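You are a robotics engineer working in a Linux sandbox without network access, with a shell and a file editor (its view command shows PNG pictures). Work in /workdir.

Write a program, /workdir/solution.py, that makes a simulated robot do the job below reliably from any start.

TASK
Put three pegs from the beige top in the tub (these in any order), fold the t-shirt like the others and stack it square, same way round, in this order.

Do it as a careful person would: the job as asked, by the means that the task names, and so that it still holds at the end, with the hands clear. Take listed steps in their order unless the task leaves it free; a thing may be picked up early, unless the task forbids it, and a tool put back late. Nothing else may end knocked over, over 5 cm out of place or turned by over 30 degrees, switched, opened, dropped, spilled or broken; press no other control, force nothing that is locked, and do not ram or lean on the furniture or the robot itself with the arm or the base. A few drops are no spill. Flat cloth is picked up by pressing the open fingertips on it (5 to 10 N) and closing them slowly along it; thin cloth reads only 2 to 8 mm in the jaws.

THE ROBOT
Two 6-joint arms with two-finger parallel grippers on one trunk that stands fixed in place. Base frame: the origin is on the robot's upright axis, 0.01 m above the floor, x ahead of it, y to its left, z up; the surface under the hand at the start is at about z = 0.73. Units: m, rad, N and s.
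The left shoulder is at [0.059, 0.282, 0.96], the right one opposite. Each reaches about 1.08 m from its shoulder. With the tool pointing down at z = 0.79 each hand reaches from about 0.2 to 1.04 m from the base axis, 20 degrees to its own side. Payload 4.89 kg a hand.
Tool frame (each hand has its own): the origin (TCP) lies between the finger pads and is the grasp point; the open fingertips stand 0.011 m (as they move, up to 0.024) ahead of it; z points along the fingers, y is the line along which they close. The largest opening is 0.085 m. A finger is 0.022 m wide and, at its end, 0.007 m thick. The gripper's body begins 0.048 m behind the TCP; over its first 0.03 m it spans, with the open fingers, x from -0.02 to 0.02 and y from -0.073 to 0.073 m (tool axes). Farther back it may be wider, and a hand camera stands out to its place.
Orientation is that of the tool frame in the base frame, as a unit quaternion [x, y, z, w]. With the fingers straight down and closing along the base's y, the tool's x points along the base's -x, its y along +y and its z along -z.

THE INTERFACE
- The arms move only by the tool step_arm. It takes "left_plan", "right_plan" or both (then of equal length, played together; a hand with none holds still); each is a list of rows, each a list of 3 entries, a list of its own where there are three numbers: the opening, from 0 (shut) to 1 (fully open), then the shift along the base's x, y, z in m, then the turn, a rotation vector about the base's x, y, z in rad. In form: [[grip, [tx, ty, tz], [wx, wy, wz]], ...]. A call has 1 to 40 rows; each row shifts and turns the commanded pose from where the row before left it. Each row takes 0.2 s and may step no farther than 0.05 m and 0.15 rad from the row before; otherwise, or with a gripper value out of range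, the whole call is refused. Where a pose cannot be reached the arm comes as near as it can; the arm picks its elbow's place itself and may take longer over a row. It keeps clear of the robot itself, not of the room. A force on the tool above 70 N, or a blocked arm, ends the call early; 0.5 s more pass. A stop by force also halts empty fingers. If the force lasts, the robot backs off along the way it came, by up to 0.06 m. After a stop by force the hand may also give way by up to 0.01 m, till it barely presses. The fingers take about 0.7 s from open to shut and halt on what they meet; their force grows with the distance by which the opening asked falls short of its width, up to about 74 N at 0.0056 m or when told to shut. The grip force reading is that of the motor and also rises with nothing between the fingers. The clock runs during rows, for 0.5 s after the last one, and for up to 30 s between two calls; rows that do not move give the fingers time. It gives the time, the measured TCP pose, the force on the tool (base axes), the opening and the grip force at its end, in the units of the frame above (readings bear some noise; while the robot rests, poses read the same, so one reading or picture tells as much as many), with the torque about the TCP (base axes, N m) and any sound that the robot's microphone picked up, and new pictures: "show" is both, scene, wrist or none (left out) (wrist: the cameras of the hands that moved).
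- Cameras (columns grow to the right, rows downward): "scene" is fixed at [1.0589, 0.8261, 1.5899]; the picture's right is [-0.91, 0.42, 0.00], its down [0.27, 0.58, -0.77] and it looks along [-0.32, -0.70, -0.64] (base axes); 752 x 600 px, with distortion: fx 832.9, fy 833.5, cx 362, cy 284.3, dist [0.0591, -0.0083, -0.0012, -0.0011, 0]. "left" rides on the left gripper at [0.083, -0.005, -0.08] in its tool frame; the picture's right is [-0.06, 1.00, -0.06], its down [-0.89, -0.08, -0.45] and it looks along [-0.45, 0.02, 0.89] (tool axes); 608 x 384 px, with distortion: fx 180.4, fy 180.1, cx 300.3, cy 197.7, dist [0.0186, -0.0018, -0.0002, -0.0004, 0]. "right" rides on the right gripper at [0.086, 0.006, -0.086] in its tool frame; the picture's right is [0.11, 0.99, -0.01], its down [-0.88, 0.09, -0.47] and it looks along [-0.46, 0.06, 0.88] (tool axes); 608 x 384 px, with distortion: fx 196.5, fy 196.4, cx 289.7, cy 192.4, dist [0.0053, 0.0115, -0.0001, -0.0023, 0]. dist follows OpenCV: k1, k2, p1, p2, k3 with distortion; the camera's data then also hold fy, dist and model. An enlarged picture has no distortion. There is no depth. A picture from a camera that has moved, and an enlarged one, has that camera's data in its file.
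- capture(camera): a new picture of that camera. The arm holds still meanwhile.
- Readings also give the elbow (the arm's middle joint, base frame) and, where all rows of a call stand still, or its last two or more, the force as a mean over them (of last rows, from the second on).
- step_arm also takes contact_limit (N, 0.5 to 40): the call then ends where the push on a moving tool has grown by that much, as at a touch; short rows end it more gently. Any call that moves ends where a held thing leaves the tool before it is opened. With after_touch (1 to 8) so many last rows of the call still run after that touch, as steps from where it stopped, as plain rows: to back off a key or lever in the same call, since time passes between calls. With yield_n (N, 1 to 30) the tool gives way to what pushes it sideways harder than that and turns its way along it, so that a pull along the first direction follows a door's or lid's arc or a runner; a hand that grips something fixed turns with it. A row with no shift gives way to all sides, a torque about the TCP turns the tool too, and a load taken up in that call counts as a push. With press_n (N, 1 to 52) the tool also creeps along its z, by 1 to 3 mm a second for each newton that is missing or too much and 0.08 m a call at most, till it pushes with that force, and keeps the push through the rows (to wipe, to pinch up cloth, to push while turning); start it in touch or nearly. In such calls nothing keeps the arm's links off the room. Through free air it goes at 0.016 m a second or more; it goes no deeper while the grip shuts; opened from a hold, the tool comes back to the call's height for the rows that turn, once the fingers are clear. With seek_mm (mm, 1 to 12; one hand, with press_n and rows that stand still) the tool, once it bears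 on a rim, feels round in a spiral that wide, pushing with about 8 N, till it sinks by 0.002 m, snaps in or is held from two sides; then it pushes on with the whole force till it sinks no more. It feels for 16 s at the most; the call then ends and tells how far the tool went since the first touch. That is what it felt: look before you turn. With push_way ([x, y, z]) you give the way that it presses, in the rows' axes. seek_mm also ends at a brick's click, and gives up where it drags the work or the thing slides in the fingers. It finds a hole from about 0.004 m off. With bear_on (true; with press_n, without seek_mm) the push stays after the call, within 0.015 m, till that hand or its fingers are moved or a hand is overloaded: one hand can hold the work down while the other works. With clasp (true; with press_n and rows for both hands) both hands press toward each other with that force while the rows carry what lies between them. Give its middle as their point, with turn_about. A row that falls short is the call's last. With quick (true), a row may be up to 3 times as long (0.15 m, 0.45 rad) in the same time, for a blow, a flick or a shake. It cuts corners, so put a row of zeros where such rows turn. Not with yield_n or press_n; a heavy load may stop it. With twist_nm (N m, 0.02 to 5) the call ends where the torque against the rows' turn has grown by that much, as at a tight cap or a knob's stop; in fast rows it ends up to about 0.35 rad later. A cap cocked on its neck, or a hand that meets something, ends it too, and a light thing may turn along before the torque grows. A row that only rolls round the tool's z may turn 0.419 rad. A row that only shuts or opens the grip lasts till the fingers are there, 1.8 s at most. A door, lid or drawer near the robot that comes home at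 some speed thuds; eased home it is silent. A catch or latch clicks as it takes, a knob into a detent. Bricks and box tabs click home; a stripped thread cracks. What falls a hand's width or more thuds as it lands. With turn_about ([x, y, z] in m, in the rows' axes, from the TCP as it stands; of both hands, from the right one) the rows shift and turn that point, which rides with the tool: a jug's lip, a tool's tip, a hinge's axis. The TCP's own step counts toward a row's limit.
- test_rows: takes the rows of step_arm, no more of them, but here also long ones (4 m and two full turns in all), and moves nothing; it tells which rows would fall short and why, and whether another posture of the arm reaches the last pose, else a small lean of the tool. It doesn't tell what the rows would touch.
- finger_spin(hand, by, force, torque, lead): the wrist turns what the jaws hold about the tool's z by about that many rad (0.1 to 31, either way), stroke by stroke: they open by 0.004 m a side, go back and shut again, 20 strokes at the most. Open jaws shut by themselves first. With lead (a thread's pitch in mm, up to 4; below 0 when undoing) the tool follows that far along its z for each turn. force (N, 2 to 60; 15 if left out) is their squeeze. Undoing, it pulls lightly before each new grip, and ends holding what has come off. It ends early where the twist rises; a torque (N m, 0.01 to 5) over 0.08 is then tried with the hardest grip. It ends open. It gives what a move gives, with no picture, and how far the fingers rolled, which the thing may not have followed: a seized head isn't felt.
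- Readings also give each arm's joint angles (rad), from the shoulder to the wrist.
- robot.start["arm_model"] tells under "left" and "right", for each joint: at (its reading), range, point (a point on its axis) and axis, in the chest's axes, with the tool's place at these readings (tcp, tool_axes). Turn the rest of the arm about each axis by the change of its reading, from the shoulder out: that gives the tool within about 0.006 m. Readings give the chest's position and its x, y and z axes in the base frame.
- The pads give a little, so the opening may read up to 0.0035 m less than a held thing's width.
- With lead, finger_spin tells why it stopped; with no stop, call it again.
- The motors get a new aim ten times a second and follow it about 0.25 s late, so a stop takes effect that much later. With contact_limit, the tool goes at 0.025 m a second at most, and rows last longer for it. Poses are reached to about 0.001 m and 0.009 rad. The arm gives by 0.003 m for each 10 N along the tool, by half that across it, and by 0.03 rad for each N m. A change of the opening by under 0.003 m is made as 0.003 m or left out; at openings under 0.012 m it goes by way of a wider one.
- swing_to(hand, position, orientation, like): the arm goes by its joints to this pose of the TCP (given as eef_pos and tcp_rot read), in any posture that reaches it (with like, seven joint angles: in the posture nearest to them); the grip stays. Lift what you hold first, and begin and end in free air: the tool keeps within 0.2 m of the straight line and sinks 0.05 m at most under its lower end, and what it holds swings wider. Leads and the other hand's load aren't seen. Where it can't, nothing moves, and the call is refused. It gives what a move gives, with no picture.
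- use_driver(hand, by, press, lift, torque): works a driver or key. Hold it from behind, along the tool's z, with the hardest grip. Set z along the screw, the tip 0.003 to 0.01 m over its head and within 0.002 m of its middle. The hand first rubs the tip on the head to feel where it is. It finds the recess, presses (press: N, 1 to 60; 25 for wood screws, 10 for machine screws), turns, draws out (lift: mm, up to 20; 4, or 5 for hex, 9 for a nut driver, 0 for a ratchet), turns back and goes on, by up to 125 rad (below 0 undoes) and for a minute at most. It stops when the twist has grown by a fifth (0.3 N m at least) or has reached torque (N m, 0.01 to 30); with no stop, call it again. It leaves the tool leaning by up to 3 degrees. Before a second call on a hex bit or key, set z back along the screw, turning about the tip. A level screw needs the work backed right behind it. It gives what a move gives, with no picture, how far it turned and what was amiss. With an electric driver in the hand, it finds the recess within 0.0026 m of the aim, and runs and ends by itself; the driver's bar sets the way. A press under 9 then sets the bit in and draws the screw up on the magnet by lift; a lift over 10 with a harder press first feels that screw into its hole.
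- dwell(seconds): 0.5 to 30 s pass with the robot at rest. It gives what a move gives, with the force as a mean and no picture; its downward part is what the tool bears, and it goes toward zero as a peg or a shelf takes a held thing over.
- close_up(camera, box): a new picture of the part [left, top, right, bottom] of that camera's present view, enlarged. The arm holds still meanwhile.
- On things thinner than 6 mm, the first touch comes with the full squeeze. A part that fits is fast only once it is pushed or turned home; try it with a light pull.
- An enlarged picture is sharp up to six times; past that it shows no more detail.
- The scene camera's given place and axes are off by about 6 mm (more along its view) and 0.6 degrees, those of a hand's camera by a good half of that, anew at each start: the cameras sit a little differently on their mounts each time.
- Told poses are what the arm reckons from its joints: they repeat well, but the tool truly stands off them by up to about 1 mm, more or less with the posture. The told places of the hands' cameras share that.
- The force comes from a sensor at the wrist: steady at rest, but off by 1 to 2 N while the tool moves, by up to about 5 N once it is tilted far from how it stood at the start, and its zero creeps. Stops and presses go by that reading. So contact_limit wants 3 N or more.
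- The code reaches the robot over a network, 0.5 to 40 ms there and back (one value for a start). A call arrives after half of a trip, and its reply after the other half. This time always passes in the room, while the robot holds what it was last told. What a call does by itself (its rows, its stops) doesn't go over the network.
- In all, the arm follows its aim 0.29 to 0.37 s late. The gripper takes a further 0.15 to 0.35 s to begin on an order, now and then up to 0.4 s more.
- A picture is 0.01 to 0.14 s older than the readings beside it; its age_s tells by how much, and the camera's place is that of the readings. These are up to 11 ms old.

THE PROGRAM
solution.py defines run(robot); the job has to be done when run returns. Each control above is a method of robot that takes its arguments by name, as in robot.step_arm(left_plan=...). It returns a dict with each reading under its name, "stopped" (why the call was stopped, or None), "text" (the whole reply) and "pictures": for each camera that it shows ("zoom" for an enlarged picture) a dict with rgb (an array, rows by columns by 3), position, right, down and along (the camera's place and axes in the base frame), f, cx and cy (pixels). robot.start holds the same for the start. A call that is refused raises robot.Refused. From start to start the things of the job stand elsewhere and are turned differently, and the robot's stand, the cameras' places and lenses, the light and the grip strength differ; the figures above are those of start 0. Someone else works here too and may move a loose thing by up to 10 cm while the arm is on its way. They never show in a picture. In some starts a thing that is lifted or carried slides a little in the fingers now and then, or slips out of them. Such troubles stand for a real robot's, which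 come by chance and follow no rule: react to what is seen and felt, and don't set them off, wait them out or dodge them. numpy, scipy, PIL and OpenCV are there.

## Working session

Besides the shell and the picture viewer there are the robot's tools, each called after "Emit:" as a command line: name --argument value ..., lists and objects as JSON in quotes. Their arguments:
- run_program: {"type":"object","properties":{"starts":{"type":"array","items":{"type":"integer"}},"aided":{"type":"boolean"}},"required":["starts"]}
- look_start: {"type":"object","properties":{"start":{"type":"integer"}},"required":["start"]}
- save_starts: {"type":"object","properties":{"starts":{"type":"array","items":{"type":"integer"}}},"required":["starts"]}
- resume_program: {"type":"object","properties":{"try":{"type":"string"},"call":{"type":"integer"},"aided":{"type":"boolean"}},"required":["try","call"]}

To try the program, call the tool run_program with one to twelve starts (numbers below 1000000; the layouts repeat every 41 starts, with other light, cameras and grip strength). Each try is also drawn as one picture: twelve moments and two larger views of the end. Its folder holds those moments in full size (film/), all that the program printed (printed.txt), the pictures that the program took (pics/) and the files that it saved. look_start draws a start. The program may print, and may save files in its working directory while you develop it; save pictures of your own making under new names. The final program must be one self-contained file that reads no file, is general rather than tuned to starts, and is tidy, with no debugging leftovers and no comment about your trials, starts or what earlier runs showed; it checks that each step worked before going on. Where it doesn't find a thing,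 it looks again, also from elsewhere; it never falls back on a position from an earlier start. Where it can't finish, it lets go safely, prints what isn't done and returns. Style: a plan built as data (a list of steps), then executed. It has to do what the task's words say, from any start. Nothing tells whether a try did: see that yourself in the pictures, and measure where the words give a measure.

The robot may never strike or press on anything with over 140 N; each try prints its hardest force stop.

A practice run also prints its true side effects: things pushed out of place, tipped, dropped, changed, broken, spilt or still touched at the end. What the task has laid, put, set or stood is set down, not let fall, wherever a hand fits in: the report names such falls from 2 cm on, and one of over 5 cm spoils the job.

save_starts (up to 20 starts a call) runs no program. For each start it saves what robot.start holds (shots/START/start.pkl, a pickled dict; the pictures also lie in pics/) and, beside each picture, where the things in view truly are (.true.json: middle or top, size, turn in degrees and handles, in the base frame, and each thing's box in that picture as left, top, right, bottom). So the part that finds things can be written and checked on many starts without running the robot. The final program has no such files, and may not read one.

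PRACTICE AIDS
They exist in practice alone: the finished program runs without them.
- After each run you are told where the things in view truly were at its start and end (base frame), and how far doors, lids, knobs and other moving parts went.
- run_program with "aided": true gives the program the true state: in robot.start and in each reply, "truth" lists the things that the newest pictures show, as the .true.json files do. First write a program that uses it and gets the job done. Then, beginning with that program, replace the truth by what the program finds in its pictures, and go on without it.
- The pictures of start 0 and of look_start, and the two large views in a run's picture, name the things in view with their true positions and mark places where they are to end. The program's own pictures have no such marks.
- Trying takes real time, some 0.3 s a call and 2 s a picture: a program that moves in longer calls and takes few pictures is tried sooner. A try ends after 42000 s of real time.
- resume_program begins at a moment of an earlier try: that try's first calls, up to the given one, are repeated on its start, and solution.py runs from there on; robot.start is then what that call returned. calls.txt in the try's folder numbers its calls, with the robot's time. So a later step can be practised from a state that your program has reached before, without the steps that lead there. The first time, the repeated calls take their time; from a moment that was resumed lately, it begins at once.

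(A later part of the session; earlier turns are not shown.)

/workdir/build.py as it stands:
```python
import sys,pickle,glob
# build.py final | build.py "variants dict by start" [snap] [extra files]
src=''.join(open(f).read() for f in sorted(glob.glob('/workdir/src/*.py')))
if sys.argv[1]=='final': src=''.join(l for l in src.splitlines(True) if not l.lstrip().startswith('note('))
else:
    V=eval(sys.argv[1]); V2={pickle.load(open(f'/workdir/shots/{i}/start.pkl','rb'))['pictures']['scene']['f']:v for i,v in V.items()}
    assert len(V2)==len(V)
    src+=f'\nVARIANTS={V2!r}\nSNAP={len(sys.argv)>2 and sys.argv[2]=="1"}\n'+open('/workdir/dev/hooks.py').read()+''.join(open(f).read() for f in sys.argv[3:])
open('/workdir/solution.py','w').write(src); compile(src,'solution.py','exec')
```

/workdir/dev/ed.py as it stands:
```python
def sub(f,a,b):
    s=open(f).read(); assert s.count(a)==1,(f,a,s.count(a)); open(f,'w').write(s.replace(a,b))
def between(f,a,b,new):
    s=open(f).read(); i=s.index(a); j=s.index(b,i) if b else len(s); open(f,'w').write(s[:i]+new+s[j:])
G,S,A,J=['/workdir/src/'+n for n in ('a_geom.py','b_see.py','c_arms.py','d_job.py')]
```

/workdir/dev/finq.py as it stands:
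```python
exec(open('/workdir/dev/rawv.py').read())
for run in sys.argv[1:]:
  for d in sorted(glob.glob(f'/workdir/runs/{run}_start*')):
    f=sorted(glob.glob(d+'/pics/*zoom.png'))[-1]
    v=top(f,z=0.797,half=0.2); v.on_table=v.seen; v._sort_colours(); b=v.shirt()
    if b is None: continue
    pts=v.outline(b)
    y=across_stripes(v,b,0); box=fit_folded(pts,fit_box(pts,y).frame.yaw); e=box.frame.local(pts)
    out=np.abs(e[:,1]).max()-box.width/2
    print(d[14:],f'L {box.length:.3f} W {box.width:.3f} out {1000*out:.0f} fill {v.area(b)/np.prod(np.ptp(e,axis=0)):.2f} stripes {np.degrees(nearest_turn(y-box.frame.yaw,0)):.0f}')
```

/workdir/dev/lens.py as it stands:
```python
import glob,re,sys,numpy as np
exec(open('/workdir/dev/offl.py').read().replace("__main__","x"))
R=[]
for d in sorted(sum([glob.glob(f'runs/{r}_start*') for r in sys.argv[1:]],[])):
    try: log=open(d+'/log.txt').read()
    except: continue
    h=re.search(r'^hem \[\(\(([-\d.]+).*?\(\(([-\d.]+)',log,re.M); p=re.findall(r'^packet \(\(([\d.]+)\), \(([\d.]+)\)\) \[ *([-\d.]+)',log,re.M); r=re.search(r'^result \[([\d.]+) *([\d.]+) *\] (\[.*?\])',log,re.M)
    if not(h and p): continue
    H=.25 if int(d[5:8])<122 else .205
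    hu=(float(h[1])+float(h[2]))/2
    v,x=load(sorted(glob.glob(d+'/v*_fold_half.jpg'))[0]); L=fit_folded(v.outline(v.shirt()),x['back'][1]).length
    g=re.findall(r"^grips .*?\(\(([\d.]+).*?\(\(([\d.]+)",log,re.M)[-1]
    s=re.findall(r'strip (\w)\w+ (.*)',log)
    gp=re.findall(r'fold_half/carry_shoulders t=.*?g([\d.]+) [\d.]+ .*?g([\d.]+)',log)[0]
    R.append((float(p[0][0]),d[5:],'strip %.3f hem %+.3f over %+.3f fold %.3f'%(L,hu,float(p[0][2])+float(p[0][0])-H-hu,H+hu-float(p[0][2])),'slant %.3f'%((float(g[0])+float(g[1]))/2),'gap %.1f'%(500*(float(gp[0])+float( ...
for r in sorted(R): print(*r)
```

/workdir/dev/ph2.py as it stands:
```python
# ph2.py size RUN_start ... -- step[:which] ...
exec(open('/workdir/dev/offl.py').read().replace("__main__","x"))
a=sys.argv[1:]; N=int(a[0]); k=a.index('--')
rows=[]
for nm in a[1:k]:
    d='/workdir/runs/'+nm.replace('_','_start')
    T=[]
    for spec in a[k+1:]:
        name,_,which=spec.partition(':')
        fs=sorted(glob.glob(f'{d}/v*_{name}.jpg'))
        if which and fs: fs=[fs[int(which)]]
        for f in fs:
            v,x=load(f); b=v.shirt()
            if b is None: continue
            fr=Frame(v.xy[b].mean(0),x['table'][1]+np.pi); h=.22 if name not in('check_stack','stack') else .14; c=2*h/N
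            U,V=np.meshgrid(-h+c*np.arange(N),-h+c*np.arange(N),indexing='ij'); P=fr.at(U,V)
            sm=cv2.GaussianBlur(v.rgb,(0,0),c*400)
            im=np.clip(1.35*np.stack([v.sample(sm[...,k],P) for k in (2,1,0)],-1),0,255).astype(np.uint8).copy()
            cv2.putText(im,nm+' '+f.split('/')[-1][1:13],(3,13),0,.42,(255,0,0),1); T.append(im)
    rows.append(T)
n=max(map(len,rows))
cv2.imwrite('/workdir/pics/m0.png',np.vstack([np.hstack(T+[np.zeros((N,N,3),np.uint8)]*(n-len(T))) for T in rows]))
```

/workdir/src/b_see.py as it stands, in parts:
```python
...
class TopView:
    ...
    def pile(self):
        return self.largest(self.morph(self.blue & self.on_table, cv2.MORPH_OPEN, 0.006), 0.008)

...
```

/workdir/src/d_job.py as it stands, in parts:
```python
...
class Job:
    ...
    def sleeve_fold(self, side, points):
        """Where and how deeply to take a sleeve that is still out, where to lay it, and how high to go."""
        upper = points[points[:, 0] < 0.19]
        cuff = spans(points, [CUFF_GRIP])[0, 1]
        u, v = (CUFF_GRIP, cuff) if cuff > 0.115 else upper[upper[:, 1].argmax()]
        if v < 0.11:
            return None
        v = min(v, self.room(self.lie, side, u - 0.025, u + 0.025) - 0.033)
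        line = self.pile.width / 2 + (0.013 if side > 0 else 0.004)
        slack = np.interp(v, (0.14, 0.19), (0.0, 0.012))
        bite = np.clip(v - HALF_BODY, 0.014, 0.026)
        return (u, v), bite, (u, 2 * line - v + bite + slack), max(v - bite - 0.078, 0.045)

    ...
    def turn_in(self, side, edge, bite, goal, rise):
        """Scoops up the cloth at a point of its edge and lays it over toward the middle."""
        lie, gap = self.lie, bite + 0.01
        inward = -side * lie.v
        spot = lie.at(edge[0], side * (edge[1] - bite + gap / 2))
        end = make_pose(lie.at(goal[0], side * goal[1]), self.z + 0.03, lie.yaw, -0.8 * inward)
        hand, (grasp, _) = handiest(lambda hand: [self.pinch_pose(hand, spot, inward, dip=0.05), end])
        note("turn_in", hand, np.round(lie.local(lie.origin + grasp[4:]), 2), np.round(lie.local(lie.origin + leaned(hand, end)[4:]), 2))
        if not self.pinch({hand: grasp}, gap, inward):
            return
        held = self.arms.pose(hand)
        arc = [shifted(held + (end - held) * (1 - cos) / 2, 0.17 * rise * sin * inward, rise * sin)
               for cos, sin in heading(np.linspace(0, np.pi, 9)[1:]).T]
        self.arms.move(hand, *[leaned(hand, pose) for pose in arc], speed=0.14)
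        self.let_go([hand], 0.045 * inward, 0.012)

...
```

View /workdir/pics/m0.png

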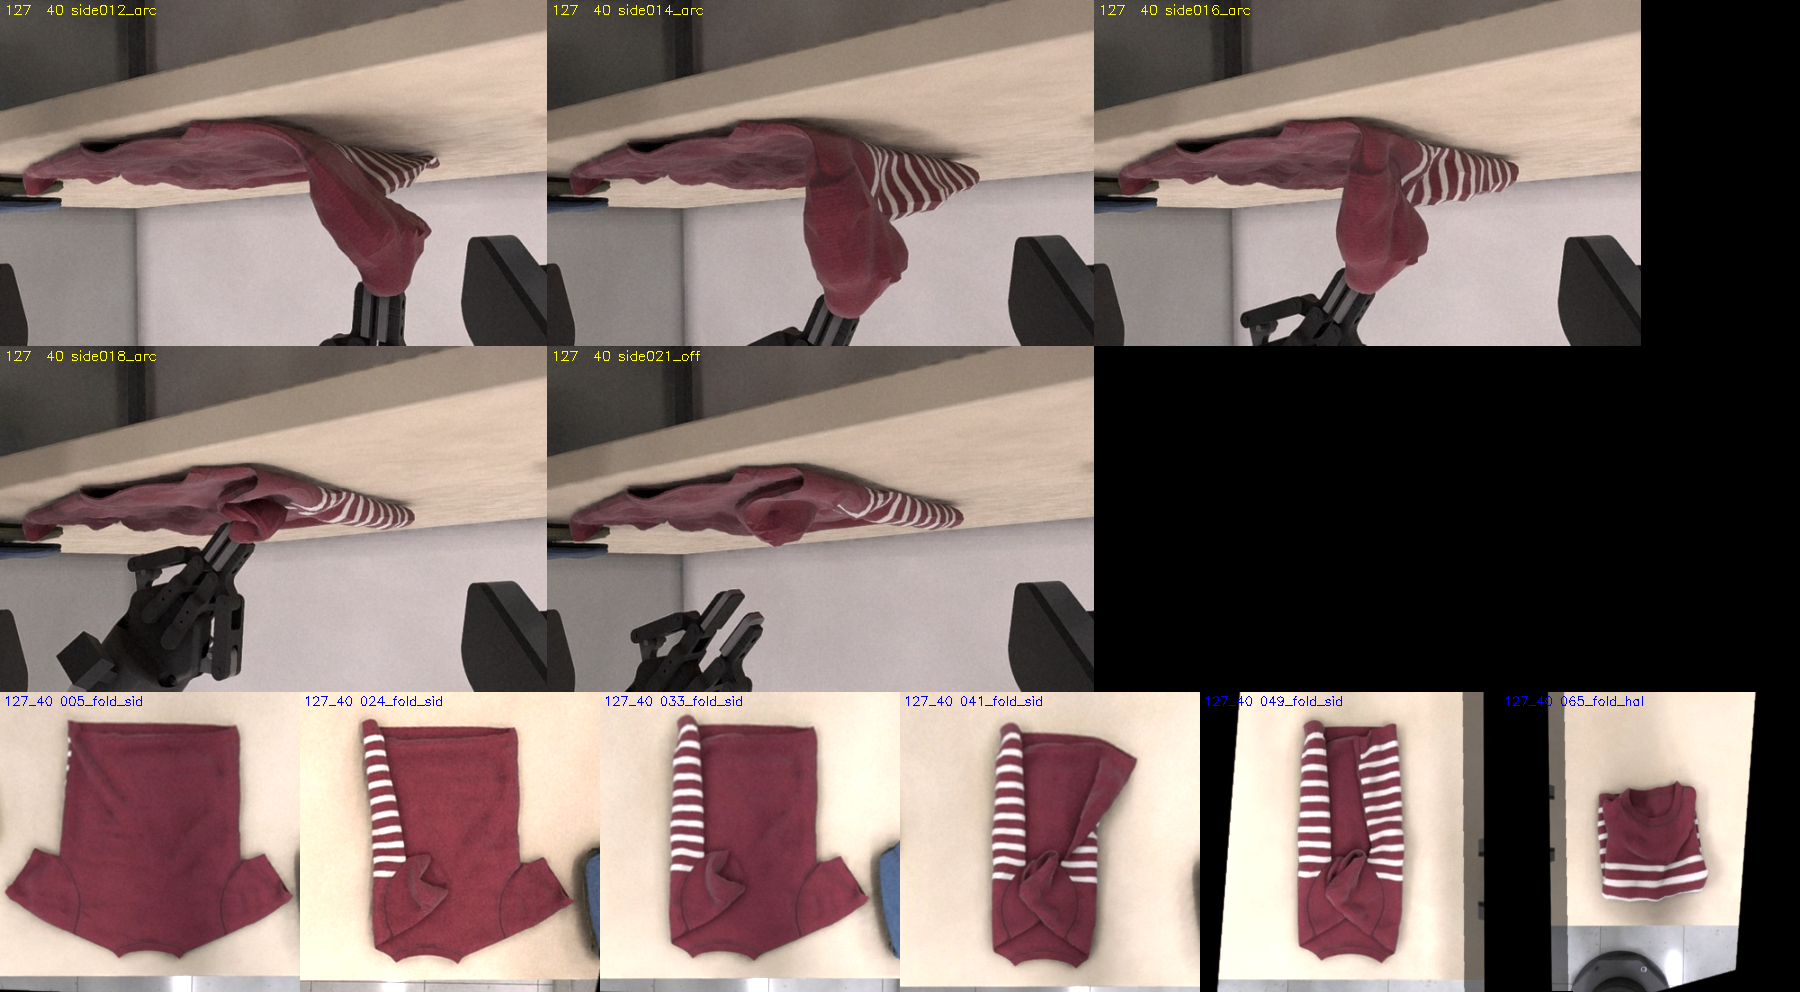

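```bash
cd /workdir && cp -r src old/src_127 && python3 - <<'EOF'
exec(open('dev/ed.py').read())
sub(J,"""        line = self.pile.width / 2 + (0.013 if side > 0 else 0.004)
        slack = np.interp(v, (0.14, 0.19), (0.0, 0.012))
""","""        line = self.pile.width / 2 + (0.011 if side > 0 else 0.004)
""")
sub(J,"2 * line - v + bite + slack","2 * line - v + bite")
sub(J,"(1 - cos) / 2, 0.17 * rise * sin * inward, rise * sin)","(1 - cos) / 2, z=rise * sin)")
EOF
echo 'Job.stand_clear = lambda j: None' > dev/noclear.py; X=dev/noclear.py python3 rs.py 122 fold_sides "{}" 0 fold_half >/dev/null
```

```text
(no output)
```

Emit:
resume_program --try "122_start40" --call 133

```text
start 40: the program ran to its end; ended at 362 s after 53 calls; force stops 0; side effects: none; picture: runs/128_start40/film.png
truly, at the start (base frame, m): peg middle [0.724, 0.136, 0.741], turned -97.0 degrees; shirt tub top [0.874, 0.165, 0.74], turned -81.0 degrees; peg middle [0.772, 0.195, 0.741], turned -72.0 degrees; peg middle [0.778, 0.091, 0.741], turned -119.0 degrees; striped t-shirt middle [0.866, -0.133, 0.739], its own corners (two of the hem, then the upper outer ends) [[0.667, -0.027, 0.738], [0.782, -0.135, 0.751], [0.974, -0.335, 0.739], [0.925, 0.08, 0.738]], the middle of its top edge [1.023, -0.119, 0.738], 97% lying open; folded blue t-shirt middle [0.768, -0.435, 0.765]; folded green t-shirt middle [0.775, -0.44, 0.746]
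truly, at the end (base frame, m): peg middle [0.901, 0.168, 0.745], turned -81.0 degrees; shirt tub top [0.875, 0.165, 0.74], turned -81.0 degrees; peg middle [0.88, 0.164, 0.745], turned -81.0 degrees; peg middle [0.856, 0.162, 0.745], turned -82.0 degrees; striped t-shirt middle [0.763, -0.137, 0.751], its own corners (two of the hem, then the upper outer ends) [[0.843, -0.072, 0.748], [0.831, -0.148, 0.746], [0.762, -0.16, 0.745], [0.77, -0.175, 0.752]], the middle of its top edge [0.845, -0.147, 0.748], 26% lying open; tub middle [0.875, 0.165, 0.751], turned -81.0 degrees; folded blue t-shirt middle [0.768, -0.435, 0.765]; folded green t-shirt middle [0.775, -0.44, 0.746]
```

Emit:
resume_program --try "122_start215" --call 124

```text
start 215: the program ran to its end; ended at 345 s after 53 calls; force stops 0; side effects: none; picture: runs/129_start215/film.png
truly, at the start (base frame, m): peg middle [0.801, 0.039, 0.75], turned -108.0 degrees; shirt tub top [0.868, 0.174, 0.75], turned -89.0 degrees; peg middle [0.767, 0.197, 0.75], turned -81.0 degrees; peg middle [0.742, 0.03, 0.75], turned -131.0 degrees; striped t-shirt middle [0.865, -0.137, 0.748], its own corners (two of the hem, then the upper outer ends) [[0.668, -0.029, 0.748], [0.709, -0.295, 0.748], [0.966, -0.33, 0.752], [0.927, 0.082, 0.748]], the middle of its top edge [1.022, -0.118, 0.747], 100% lying open; folded blue t-shirt middle [0.769, -0.393, 0.775]; folded green t-shirt middle [0.774, -0.4, 0.755]; tub middle [0.868, 0.174, 0.762], turned -89.0 degrees
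truly, at the end (base frame, m): peg middle [0.893, 0.174, 0.754], turned -90.0 degrees; shirt tub top [0.869, 0.174, 0.75], turned -89.0 degrees; peg middle [0.874, 0.174, 0.754], turned -90.0 degrees; peg middle [0.849, 0.174, 0.754], turned -90.0 degrees; striped t-shirt middle [0.768, -0.106, 0.759], its own corners (two of the hem, then the upper outer ends) [[0.852, -0.07, 0.754], [0.83, -0.128, 0.76], [0.791, -0.127, 0.75], [0.763, -0.148, 0.768]], the middle of its top edge [0.85, -0.1, 0.755], 26% lying open; tub middle [0.869, 0.174, 0.762], turned -89.0 degrees; folded blue t-shirt middle [0.768, -0.393, 0.775]; folded green t-shirt middle [0.774, -0.4, 0.755]
```

```bash
cd /workdir && rm -f pics/m0.png; python3 dev/ph2.py 300 128_40 129_215 -- fold_sides fold_half:-1; grep -hE "^(strip|packet|hem|SHORT|result)" runs/12[89]_*/log.txt | cut -c1-160
```

```text
strip sleeve_fold [[-114, 73], [-205, 78], [-131, 78], [-131, 91], [-130, 98]]
strip flap_fold [[-114, 74], [-204, 77], [-132, 75], [-134, 75], [-133, 62]]
strip sleeve_fold [[-62, 71], [-68, 75], [-65, 75], [-102, 76], [-98, 65]]
strip hem_fold [[-62, 70], [-68, 74], [-67, 74], [-69, 77], [-68, 73]]
hem [((-0.0123), (0.0673)), ((-0.0135), (-0.0805))]
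packet ((0.1649), (0.1489)) [ 0.0425 -0.0017 ] 0.0613
strip sleeve_fold [[-111, 73], [-209, 77], [-131, 77], [-132, 85], [-130, 97]]
strip flap_fold [[-107, 73], [-208, 77], [-128, 77], [-128, 76], [-125, 63]]
strip sleeve_fold [[-75, 73], [-76, 77], [-75, 78], [-101, 76], [-130, 60]]
strip hem_fold [[-75, 72], [-78, 76], [-77, 77], [-80, 75], [-72, 65]]
hem [((0.0060), (0.0701)), ((-0.0056), (-0.0669))]
packet ((0.1658), (0.1503)) [0.0498 0.0410] -0.0836
```

View /workdir/pics/m0.png

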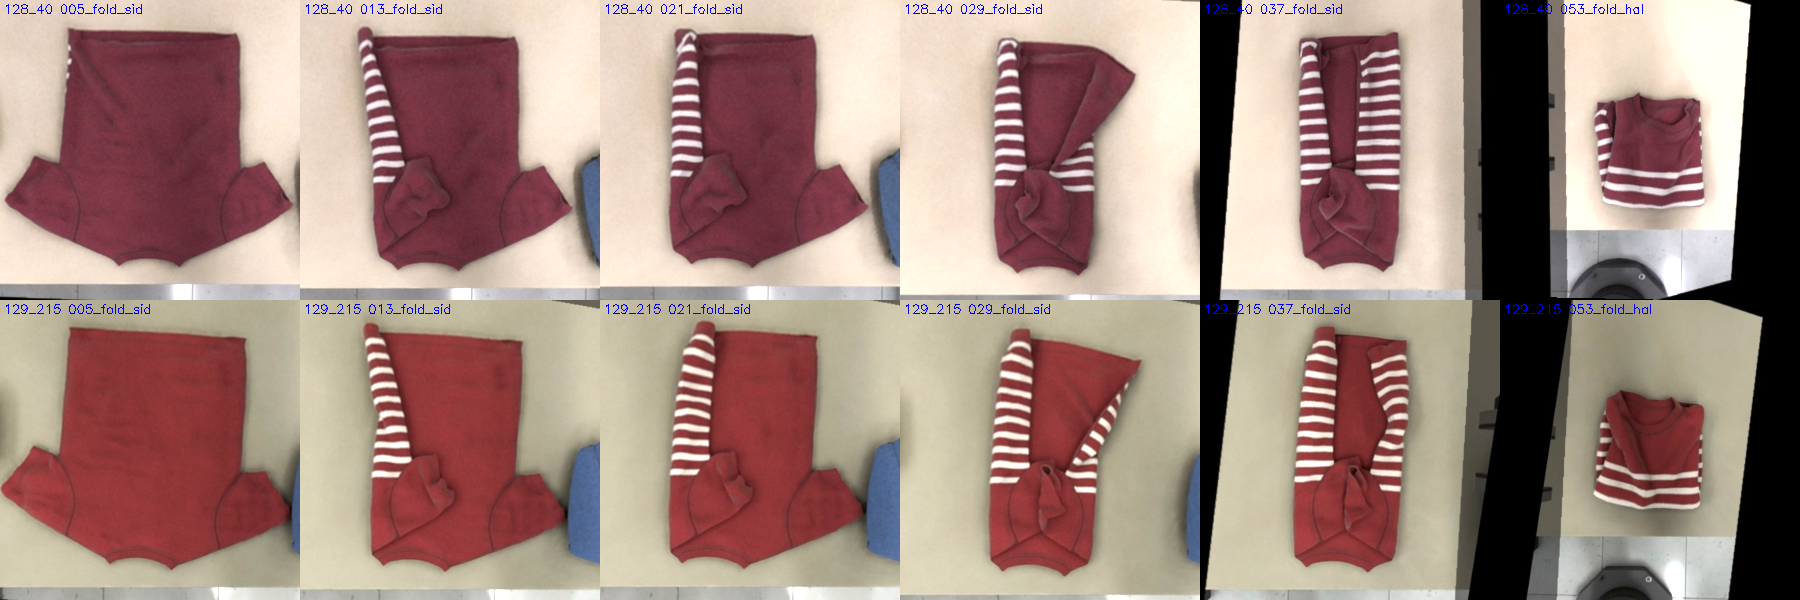

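```bash
cd /workdir && python3 build.py "{}" && awk 'length>110' src/*.py | grep -v "note(" | head
```

```text
(no output)
```

Emit:
run_program --starts '[221,209,147,212,1050,1026,72,155,75,79,1060,1047]'

```text
start 221: the program ran to its end; ended at 311 s after 163 calls; force stops 0; side effects: none; picture: runs/130_start221/film.png
truly, at the start (base frame, m): peg middle [0.752, 0.281, 0.753], turned -72.0 degrees; shirt tub top [0.862, 0.243, 0.752], turned -76.0 degrees; peg middle [0.721, 0.102, 0.753], turned -88.0 degrees; peg middle [0.705, 0.239, 0.753], turned -77.0 degrees; striped t-shirt middle [0.866, -0.06, 0.751], its own corners (two of the hem, then the upper outer ends) [[0.664, 0.039, 0.749], [0.712, -0.226, 0.751], [0.937, -0.198, 0.781], [0.917, 0.16, 0.75]], the middle of its top edge [1.025, -0.034, 0.749], 100% lying open; folded blue t-shirt middle [0.84, -0.391, 0.777]; folded green t-shirt middle [0.848, -0.387, 0.757]
truly, at the end (base frame, m): peg middle [0.893, 0.249, 0.757], turned -76.0 degrees; shirt tub top [0.871, 0.245, 0.752], turned -76.0 degrees; peg middle [0.87, 0.243, 0.757], turned -76.0 degrees; peg middle [0.85, 0.238, 0.757], turned -76.0 degrees; striped t-shirt middle [0.833, -0.401, 0.802], its own corners (two of the hem, then the upper outer ends) [[0.833, -0.296, 0.8], [0.908, -0.339, 0.794], [0.824, -0.366, 0.794], [0.883, -0.417, 0.798]], the middle of its top edge [0.865, -0.323, 0.812], 26% lying open
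The shirt is stacked, its edges within 6 mm of the pile's.

start 209: the program ran to its end; ended at 326 s after 171 calls; force stops 0; side effects: none; picture: runs/130_start209/film.png
truly, at the start (base frame, m): peg middle [0.778, -0.106, 0.741], turned -124.0 degrees; shirt tub top [0.91, -0.012, 0.74], turned -104.0 degrees; peg middle [0.726, -0.025, 0.741], turned -90.0 degrees; peg middle [0.803, 0.015, 0.741], turned -74.0 degrees; striped t-shirt middle [0.829, -0.284, 0.741], its own corners (two of the hem, then the upper outer ends) [[0.661, -0.148, 0.738], [0.645, -0.417, 0.741], [0.941, -0.431, 0.737], [0.937, -0.096, 0.739]], the middle of its top edge [0.927, -0.251, 0.747], 90% lying open; tub middle [0.91, -0.012, 0.753], turned -104.0 degrees; folded blue t-shirt middle [0.683, -0.616, 0.765]; folded green t-shirt middle [0.691, -0.618, 0.745]
truly, at the end (base frame, m): peg middle [0.934, -0.017, 0.745], turned -102.0 degrees; shirt tub top [0.91, -0.012, 0.74], turned -104.0 degrees; peg middle [0.912, -0.013, 0.745], turned -104.0 degrees; peg middle [0.89, -0.006, 0.745], turned -104.0 degrees; striped t-shirt middle [0.678, -0.615, 0.789], its own corners (two of the hem, then the upper outer ends) [[0.725, -0.519, 0.785], [0.761, -0.6, 0.79], [0.691, -0.573, 0.794], [0.718, -0.645, 0.792]], the middle of its top edge [0.759, -0.575, 0.791], 29% lying open; folded blue t-shirt middle [0.683, -0.616, 0.764]; folded green t-shirt middle [0.691, -0.618, 0.745]
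The shirt is stacked, its edges within 13 mm of the pile's.

start 147: the program ran to its end; ended at 305 s after 161 calls; force stops 0; side effects: none; picture: runs/130_start147/film.png
truly, at the start (base frame, m): peg middle [0.757, 0.19, 0.744], turned -67.0 degrees; shirt tub top [0.844, 0.218, 0.742], turned -89.0 degrees; peg middle [0.735, 0.288, 0.744], turned -66.0 degrees; peg middle [0.767, 0.096, 0.744], turned -64.0 degrees; striped t-shirt middle [0.861, -0.074, 0.741], its own corners (two of the hem, then the upper outer ends) [[0.66, 0.03, 0.74], [0.702, -0.235, 0.743], [0.98, -0.267, 0.742], [0.915, 0.146, 0.742]], the middle of its top edge [1.02, -0.049, 0.74], 100% lying open; folded blue t-shirt middle [0.833, -0.414, 0.767]; folded green t-shirt middle [0.841, -0.411, 0.748]; tub middle [0.844, 0.218, 0.754], turned -89.0 degrees
truly, at the end (base frame, m): peg middle [0.867, 0.218, 0.748], turned -90.0 degrees; shirt tub top [0.844, 0.218, 0.742], turned -89.0 degrees; peg middle [0.849, 0.216, 0.748], turned -92.0 degrees; peg middle [0.823, 0.215, 0.748], turned -90.0 degrees; striped t-shirt middle [0.83, -0.426, 0.794], its own corners (two of the hem, then the upper outer ends) [[0.807, -0.317, 0.784], [0.895, -0.362, 0.792], [0.812, -0.392, 0.792], [0.874, -0.429, 0.798]], the middle of its top edge [0.86, -0.347, 0.804], 26% lying open
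The shirt is stacked, its edges within 14 mm of the pile's.

start 212: the program ran to its end; ended at 333 s after 174 calls; force stops 0; side effects: none; picture: runs/130_start212/film.png
truly, at the start (base frame, m): peg middle [0.665, -0.095, 0.738], turned -92.0 degrees; shirt tub top [0.874, -0.064, 0.738], turned -97.0 degrees; peg middle [0.731, -0.144, 0.738], turned -146.0 degrees; peg middle [0.774, -0.004, 0.738], turned -115.0 degrees; striped t-shirt middle [0.79, -0.341, 0.736], its own corners (two of the hem, then the upper outer ends) [[0.632, -0.178, 0.736], [0.588, -0.444, 0.738], [0.842, -0.562, 0.737], [0.911, -0.149, 0.737]], the middle of its top edge [0.949, -0.368, 0.735], 100% lying open; folded blue t-shirt middle [0.71, -0.661, 0.763]; folded green t-shirt middle [0.715, -0.668, 0.743]
truly, at the end (base frame, m): peg middle [0.9, -0.066, 0.742], turned -97.0 degrees; shirt tub top [0.875, -0.064, 0.738], turned -97.0 degrees; peg middle [0.879, -0.063, 0.742], turned -96.0 degrees; peg middle [0.855, -0.06, 0.742], turned -97.0 degrees; striped t-shirt middle [0.696, -0.657, 0.787], its own corners (two of the hem, then the upper outer ends) [[0.79, -0.655, 0.794], [0.774, -0.695, 0.787], [0.722, -0.611, 0.784], [0.694, -0.707, 0.787]], the middle of its top edge [0.778, -0.677, 0.792], 25% lying open
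The shirt is stacked, its edges within 8 mm of the pile's.

start 1050: the program ran to its end; ended at 337 s after 179 calls; force stops 0; side effects: none; picture: runs/130_start1050/film.png
truly, at the start (base frame, m): peg middle [0.771, -0.028, 0.742], turned -111.0 degrees; shirt tub top [0.858, -0.068, 0.741], turned -103.0 degrees; peg middle [0.735, -0.129, 0.742], turned -120.0 degrees; peg middle [0.779, -0.164, 0.742], turned -97.0 degrees; striped t-shirt middle [0.786, -0.345, 0.74], its own corners (two of the hem, then the upper outer ends) [[0.749, -0.295, 0.752], [0.58, -0.441, 0.743], [0.835, -0.562, 0.74], [0.901, -0.15, 0.739]], the middle of its top edge [0.94, -0.368, 0.739], 97% lying open; folded blue t-shirt middle [0.72, -0.658, 0.766]; folded green t-shirt middle [0.726, -0.663, 0.746]; tub middle [0.858, -0.068, 0.753], turned -103.0 degrees
truly, at the end (base frame, m): peg middle [0.885, -0.072, 0.746], turned -102.0 degrees; shirt tub top [0.858, -0.068, 0.741], turned -103.0 degrees; peg middle [0.863, -0.068, 0.746], turned -101.0 degrees; peg middle [0.838, -0.057, 0.746], turned -101.0 degrees; striped t-shirt middle [0.717, -0.658, 0.792], its own corners (two of the hem, then the upper outer ends) [[0.816, -0.617, 0.784], [0.804, -0.683, 0.789], [0.744, -0.619, 0.794], [0.733, -0.69, 0.793]], the middle of its top edge [0.802, -0.65, 0.797], 28% lying open
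The shirt is stacked, its edges within 15 mm of the pile's.

start 1026: the program ran to its end; ended at 427 s after 209 calls; force stops 0; side effects: none; picture: runs/130_start1026/film.png
truly, at the start (base frame, m): peg middle [0.682, 0.183, 0.748], turned -42.0 degrees; shirt tub top [0.828, 0.361, 0.747], turned -75.0 degrees; peg middle [0.771, 0.233, 0.748], turned -76.0 degrees; peg middle [0.699, 0.381, 0.748], turned -93.0 degrees; striped t-shirt middle [0.891, 0.082, 0.747], its own corners (two of the hem, then the upper outer ends) [[0.677, 0.133, 0.745], [0.783, -0.115, 0.747], [1.058, -0.053, 0.745], [0.909, 0.291, 0.745]], the middle of its top edge [1.016, 0.164, 0.745], 97% lying open; folded blue t-shirt middle [0.857, -0.198, 0.772]; folded green t-shirt middle [0.864, -0.202, 0.753]; tub middle [0.828, 0.361, 0.758], turned -75.0 degrees
truly, at the end (base frame, m): peg middle [0.854, 0.369, 0.752], turned -74.0 degrees; shirt tub top [0.828, 0.361, 0.747], turned -75.0 degrees; peg middle [0.833, 0.364, 0.752], turned -75.0 degrees; peg middle [0.809, 0.356, 0.752], turned -75.0 degrees; striped t-shirt middle [0.848, -0.198, 0.797], its own corners (two of the hem, then the upper outer ends) [[0.928, -0.161, 0.798], [0.948, -0.208, 0.798], [0.881, -0.199, 0.8], [0.853, -0.238, 0.801]], the middle of its top edge [0.921, -0.177, 0.812], 27% lying open
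The shirt is stacked, its edges within 8 mm of the pile's.

start 72: the program ran to its end; ended at 357 s after 180 calls; force stops 0; side effects: none; picture: runs/130_start72/film.png
truly, at the start (base frame, m): peg middle [0.756, -0.068, 0.752], turned -97.0 degrees; shirt tub top [0.893, 0.031, 0.75], turned -84.0 degrees; peg middle [0.794, 0.071, 0.752], turned -95.0 degrees; peg middle [0.719, 0.005, 0.752], turned -96.0 degrees; striped t-shirt middle [0.829, -0.263, 0.749], its own corners (two of the hem, then the upper outer ends) [[0.656, -0.117, 0.748], [0.639, -0.386, 0.751], [0.904, -0.478, 0.749], [0.93, -0.06, 0.75]], the middle of its top edge [0.99, -0.274, 0.748], 100% lying open; tub middle [0.893, 0.031, 0.763], turned -84.0 degrees
truly, at the end (base frame, m): peg middle [0.919, 0.034, 0.756], turned -84.0 degrees; shirt tub top [0.893, 0.031, 0.75], turned -84.0 degrees; peg middle [0.898, 0.03, 0.756], turned -85.0 degrees; peg middle [0.873, 0.028, 0.756], turned -84.0 degrees; striped t-shirt middle [0.745, -0.597, 0.801], its own corners (two of the hem, then the upper outer ends) [[0.804, -0.498, 0.793], [0.834, -0.583, 0.798], [0.744, -0.583, 0.799], [0.765, -0.63, 0.799]], the middle of its top edge [0.814, -0.554, 0.815], 26% lying open; folded blue t-shirt middle [0.748, -0.593, 0.775]
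The shirt is stacked, its edges within 7 mm of the pile's.

start 155: the program ran to its end; ended at 427 s after 219 calls; force stops 0; side effects: none; picture: runs/130_start155/film.png
truly, at the start (base frame, m): peg middle [0.774, 0.022, 0.747], turned -84.0 degrees; shirt tub top [0.872, 0.072, 0.746], turned -97.0 degrees; peg middle [0.762, 0.131, 0.747], turned -63.0 degrees; peg middle [0.727, 0.019, 0.747], turned -89.0 degrees; striped t-shirt middle [0.855, -0.224, 0.746], its own corners (two of the hem, then the upper outer ends) [[0.662, -0.12, 0.749], [0.755, -0.303, 0.766], [0.943, -0.428, 0.743], [0.925, -0.011, 0.745]], the middle of its top edge [1.008, -0.216, 0.743], 93% lying open; folded blue t-shirt middle [0.806, -0.535, 0.771]; folded green t-shirt middle [0.802, -0.542, 0.751]
truly, at the end (base frame, m): peg middle [0.895, 0.069, 0.751], turned -96.0 degrees; shirt tub top [0.872, 0.072, 0.746], turned -97.0 degrees; peg middle [0.875, 0.07, 0.751], turned -97.0 degrees; peg middle [0.85, 0.074, 0.751], turned -96.0 degrees; striped t-shirt middle [0.812, -0.533, 0.798], its own corners (two of the hem, then the upper outer ends) [[0.889, -0.619, 0.789], [0.796, -0.626, 0.784], [0.852, -0.548, 0.804], [0.766, -0.55, 0.799]], the middle of its top edge [0.832, -0.611, 0.794], 25% lying open
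The shirt is stacked, its edges within 13 mm of the pile's.

start 75: the program ran to its end; ended at 539 s after 239 calls; force stops 0; side effects: none; picture: runs/130_start75/film.png
truly, at the start (base frame, m): peg middle [0.728, 0.03, 0.754], turned -116.0 degrees; shirt tub top [0.864, 0.077, 0.753], turned -106.0 degrees; peg middle [0.808, -0.036, 0.754], turned -117.0 degrees; peg middle [0.794, 0.138, 0.754], turned -119.0 degrees; striped t-shirt middle [0.834, -0.215, 0.752], its own corners (two of the hem, then the upper outer ends) [[0.653, -0.08, 0.752], [0.652, -0.349, 0.754], [0.921, -0.425, 0.753], [0.923, -0.006, 0.753]], the middle of its top edge [0.995, -0.216, 0.751], 100% lying open; folded blue t-shirt middle [0.831, -0.548, 0.778]; tub middle [0.864, 0.077, 0.765], turned -106.0 degrees; folded green t-shirt middle [0.825, -0.554, 0.759]
truly, at the end (base frame, m): peg middle [0.887, 0.068, 0.758], turned -106.0 degrees; shirt tub top [0.864, 0.077, 0.753], turned -106.0 degrees; peg middle [0.869, 0.074, 0.758], turned -106.0 degrees; peg middle [0.845, 0.082, 0.758], turned -106.0 degrees; striped t-shirt middle [0.831, -0.541, 0.805], its own corners (two of the hem, then the upper outer ends) [[0.881, -0.638, 0.798], [0.823, -0.625, 0.793], [0.794, -0.543, 0.8], [0.799, -0.539, 0.81]], the middle of its top edge [0.827, -0.62, 0.799], 24% lying open
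The shirt is stacked, its edges within 4 mm of the pile's.

start 79: the program ran to its end; ended at 381 s after 193 calls; force stops 0; side effects: none; picture: runs/130_start79/film.png
truly, at the start (base frame, m): peg middle [0.722, 0.17, 0.735], turned -75.0 degrees; shirt tub top [0.813, 0.311, 0.734], turned -72.0 degrees; peg middle [0.716, 0.365, 0.735], turned -82.0 degrees; peg middle [0.643, 0.258, 0.735], turned -68.0 degrees; striped t-shirt middle [0.859, 0.021, 0.733], its own corners (two of the hem, then the upper outer ends) [[0.647, 0.102, 0.732], [0.72, -0.157, 0.735], [1.0, -0.156, 0.733], [0.887, 0.246, 0.734]], the middle of its top edge [1.014, 0.065, 0.732], 100% lying open
truly, at the end (base frame, m): peg middle [0.839, 0.316, 0.739], turned -72.0 degrees; shirt tub top [0.813, 0.311, 0.734], turned -72.0 degrees; peg middle [0.819, 0.309, 0.739], turned -72.0 degrees; peg middle [0.795, 0.302, 0.739], turned -72.0 degrees; striped t-shirt middle [0.91, -0.315, 0.784], its own corners (two of the hem, then the upper outer ends) [[0.904, -0.215, 0.772], [0.959, -0.235, 0.774], [0.868, -0.306, 0.776], [0.953, -0.315, 0.787]], the middle of its top edge [0.909, -0.23, 0.78], 23% lying open
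The shirt is stacked, its edges within 6 mm of the pile's.

start 1060: the program ran to its end; ended at 402 s after 202 calls; force stops 0; side effects: none; picture: runs/130_start1060/film.png
truly, at the start (base frame, m): peg middle [0.766, -0.055, 0.741], turned -91.0 degrees; shirt tub top [0.873, -0.017, 0.74], turned -110.0 degrees; peg middle [0.702, -0.091, 0.741], turned -124.0 degrees; peg middle [0.78, 0.047, 0.741], turned -84.0 degrees; striped t-shirt middle [0.803, -0.309, 0.739], its own corners (two of the hem, then the upper outer ends) [[0.634, -0.159, 0.738], [0.712, -0.339, 0.742], [0.866, -0.527, 0.738], [0.91, -0.112, 0.74]], the middle of its top edge [0.961, -0.327, 0.738], 100% lying open; folded blue t-shirt middle [0.737, -0.656, 0.765]; folded green t-shirt middle [0.739, -0.664, 0.746]; tub middle [0.873, -0.017, 0.751], turned -110.0 degrees
truly, at the end (base frame, m): peg middle [0.9, -0.021, 0.745], turned -110.0 degrees; shirt tub top [0.873, -0.017, 0.74], turned -110.0 degrees; peg middle [0.881, -0.013, 0.745], turned -111.0 degrees; peg middle [0.859, -0.004, 0.745], turned -111.0 degrees; striped t-shirt middle [0.73, -0.654, 0.79], its own corners (two of the hem, then the upper outer ends) [[0.837, -0.679, 0.789], [0.782, -0.729, 0.79], [0.721, -0.7, 0.783], [0.7, -0.681, 0.793]], the middle of its top edge [0.795, -0.705, 0.796], 25% lying open
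The shirt is stacked, its edges within 6 mm of the pile's.

start 1047: the program ran to its end; ended at 517 s after 235 calls; force stops 0; side effects: none; picture: runs/130_start1047/film.png
truly, at the start (base frame, m): peg middle [0.812, -0.012, 0.744], turned -78.0 degrees; shirt tub top [0.881, -0.084, 0.744], turned -106.0 degrees; peg middle [0.809, -0.176, 0.744], turned -121.0 degrees; peg middle [0.777, -0.147, 0.744], turned -106.0 degrees; striped t-shirt middle [0.816, -0.361, 0.742], its own corners (two of the hem, then the upper outer ends) [[0.649, -0.205, 0.742], [0.765, -0.377, 0.758], [0.867, -0.583, 0.742], [0.928, -0.17, 0.742]], the middle of its top edge [0.97, -0.387, 0.741], 97% lying open; folded blue t-shirt middle [0.747, -0.686, 0.768]; folded green t-shirt middle [0.747, -0.694, 0.749]
truly, at the end (base frame, m): peg middle [0.906, -0.089, 0.749], turned -106.0 degrees; shirt tub top [0.881, -0.084, 0.744], turned -106.0 degrees; peg middle [0.886, -0.084, 0.749], turned -106.0 degrees; peg middle [0.862, -0.075, 0.749], turned -106.0 degrees; striped t-shirt middle [0.743, -0.684, 0.795], its own corners (two of the hem, then the upper outer ends) [[0.825, -0.716, 0.79], [0.769, -0.794, 0.791], [0.776, -0.69, 0.788], [0.725, -0.697, 0.801]], the middle of its top edge [0.78, -0.747, 0.791], 26% lying open
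The shirt is stacked, its edges within 10 mm of the pile's.
```

```bash
cd /workdir; rm -f pics/m0.png; python3 dev/trio.py 2 130; python3 dev/finq.py 130; python3 dev/lens.py 130; grep -h SHORT runs/130_*/log.txt | cut -c1-120
```

```text
130_start1026 L 0.190 W 0.152 out 3 fill 0.86 stripes 8
130_start1047 L 0.174 W 0.141 out 8 fill 0.82 stripes -1
130_start1050 L 0.183 W 0.149 out 2 fill 0.85 stripes 3
130_start1060 L 0.172 W 0.139 out 3 fill 0.88 stripes 3
130_start147 L 0.182 W 0.156 out 3 fill 0.84 stripes -0
130_start155 L 0.192 W 0.146 out 4 fill 0.80 stripes 0
130_start209 L 0.183 W 0.155 out 4 fill 0.86 stripes -0
130_start212 L 0.170 W 0.141 out 4 fill 0.90 stripes 2
130_start221 L 0.175 W 0.153 out 3 fill 0.88 stripes 2
130_start72 L 0.179 W 0.154 out 6 fill 0.85 stripes 5
130_start75 L 0.174 W 0.139 out 5 fill 0.87 stripes 1
130_start79 L 0.169 W 0.129 out 3 fill 0.88 stripes 1
0.1642 130_start221 strip 0.357 hem +0.003 over +0.012 fold 0.152 slant 0.002 gap 4.6 87 0.168 [-1. -2.  3.  6.]
0.1661 130_start147 strip 0.359 hem +0.012 over -0.001 fold 0.167 slant 0.005 gap 3.4 81 0.181 [14. -0.  7.  2.]
0.1662 130_start1060 strip 0.341 hem -0.015 over +0.020 fold 0.146 slant 0.000 gap 3.2 114 0.17 [-2.  6. -0. -4.]
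0.1663 130_start75 strip 0.350 hem -0.002 over +0.006 fold 0.161 slant 0.001 gap 2.4 98 0.171 [-2.  3. -2. -4.]
0.1671 130_start212 strip 0.358 hem -0.008 over +0.024 fold 0.143 slant 0.001 gap 2.4 83 0.173 [ 8. -2. -3. -1.]
0.1683 130_start1026 strip 0.354 hem +0.001 over +0.019 fold 0.149 slant 0.004 gap 2.6 121 0.186 [ 6.  8. -2.  1.]
0.1745 130_start155 strip 0.354 hem -0.007 over +0.020 fold 0.155 slant 1.655 gap 2.3 86 0.187 [ 5. 13. -5.  2.]
0.1745 130_start72 strip 0.353 hem +0.000 over +0.013 fold 0.161 slant 0.001 gap 3.0 128 0.173 [-4.  7.  7. -1.]
0.1784 130_start1047 strip 0.347 hem -0.017 over +0.031 fold 0.147 slant 0.000 gap 3.9 127 0.174 [-4.  7. 10. -0.]
0.18 130_start209 strip 0.357 hem +0.007 over +0.016 fold 0.164 slant 0.004 gap 3.6 78 0.186 [ 5. 13.  6.  6.]
0.1806 130_start79 strip 0.351 hem -0.015 over +0.035 fold 0.146 slant 0.001 gap 4.0 96 0.175 [ 5.  6. -1. -6.]
0.182 130_start1050 strip 0.357 hem +0.002 over +0.025 fold 0.157 slant 0.005 gap 4.5 92 0.189 [ 7. 15.  6.  3.]
```

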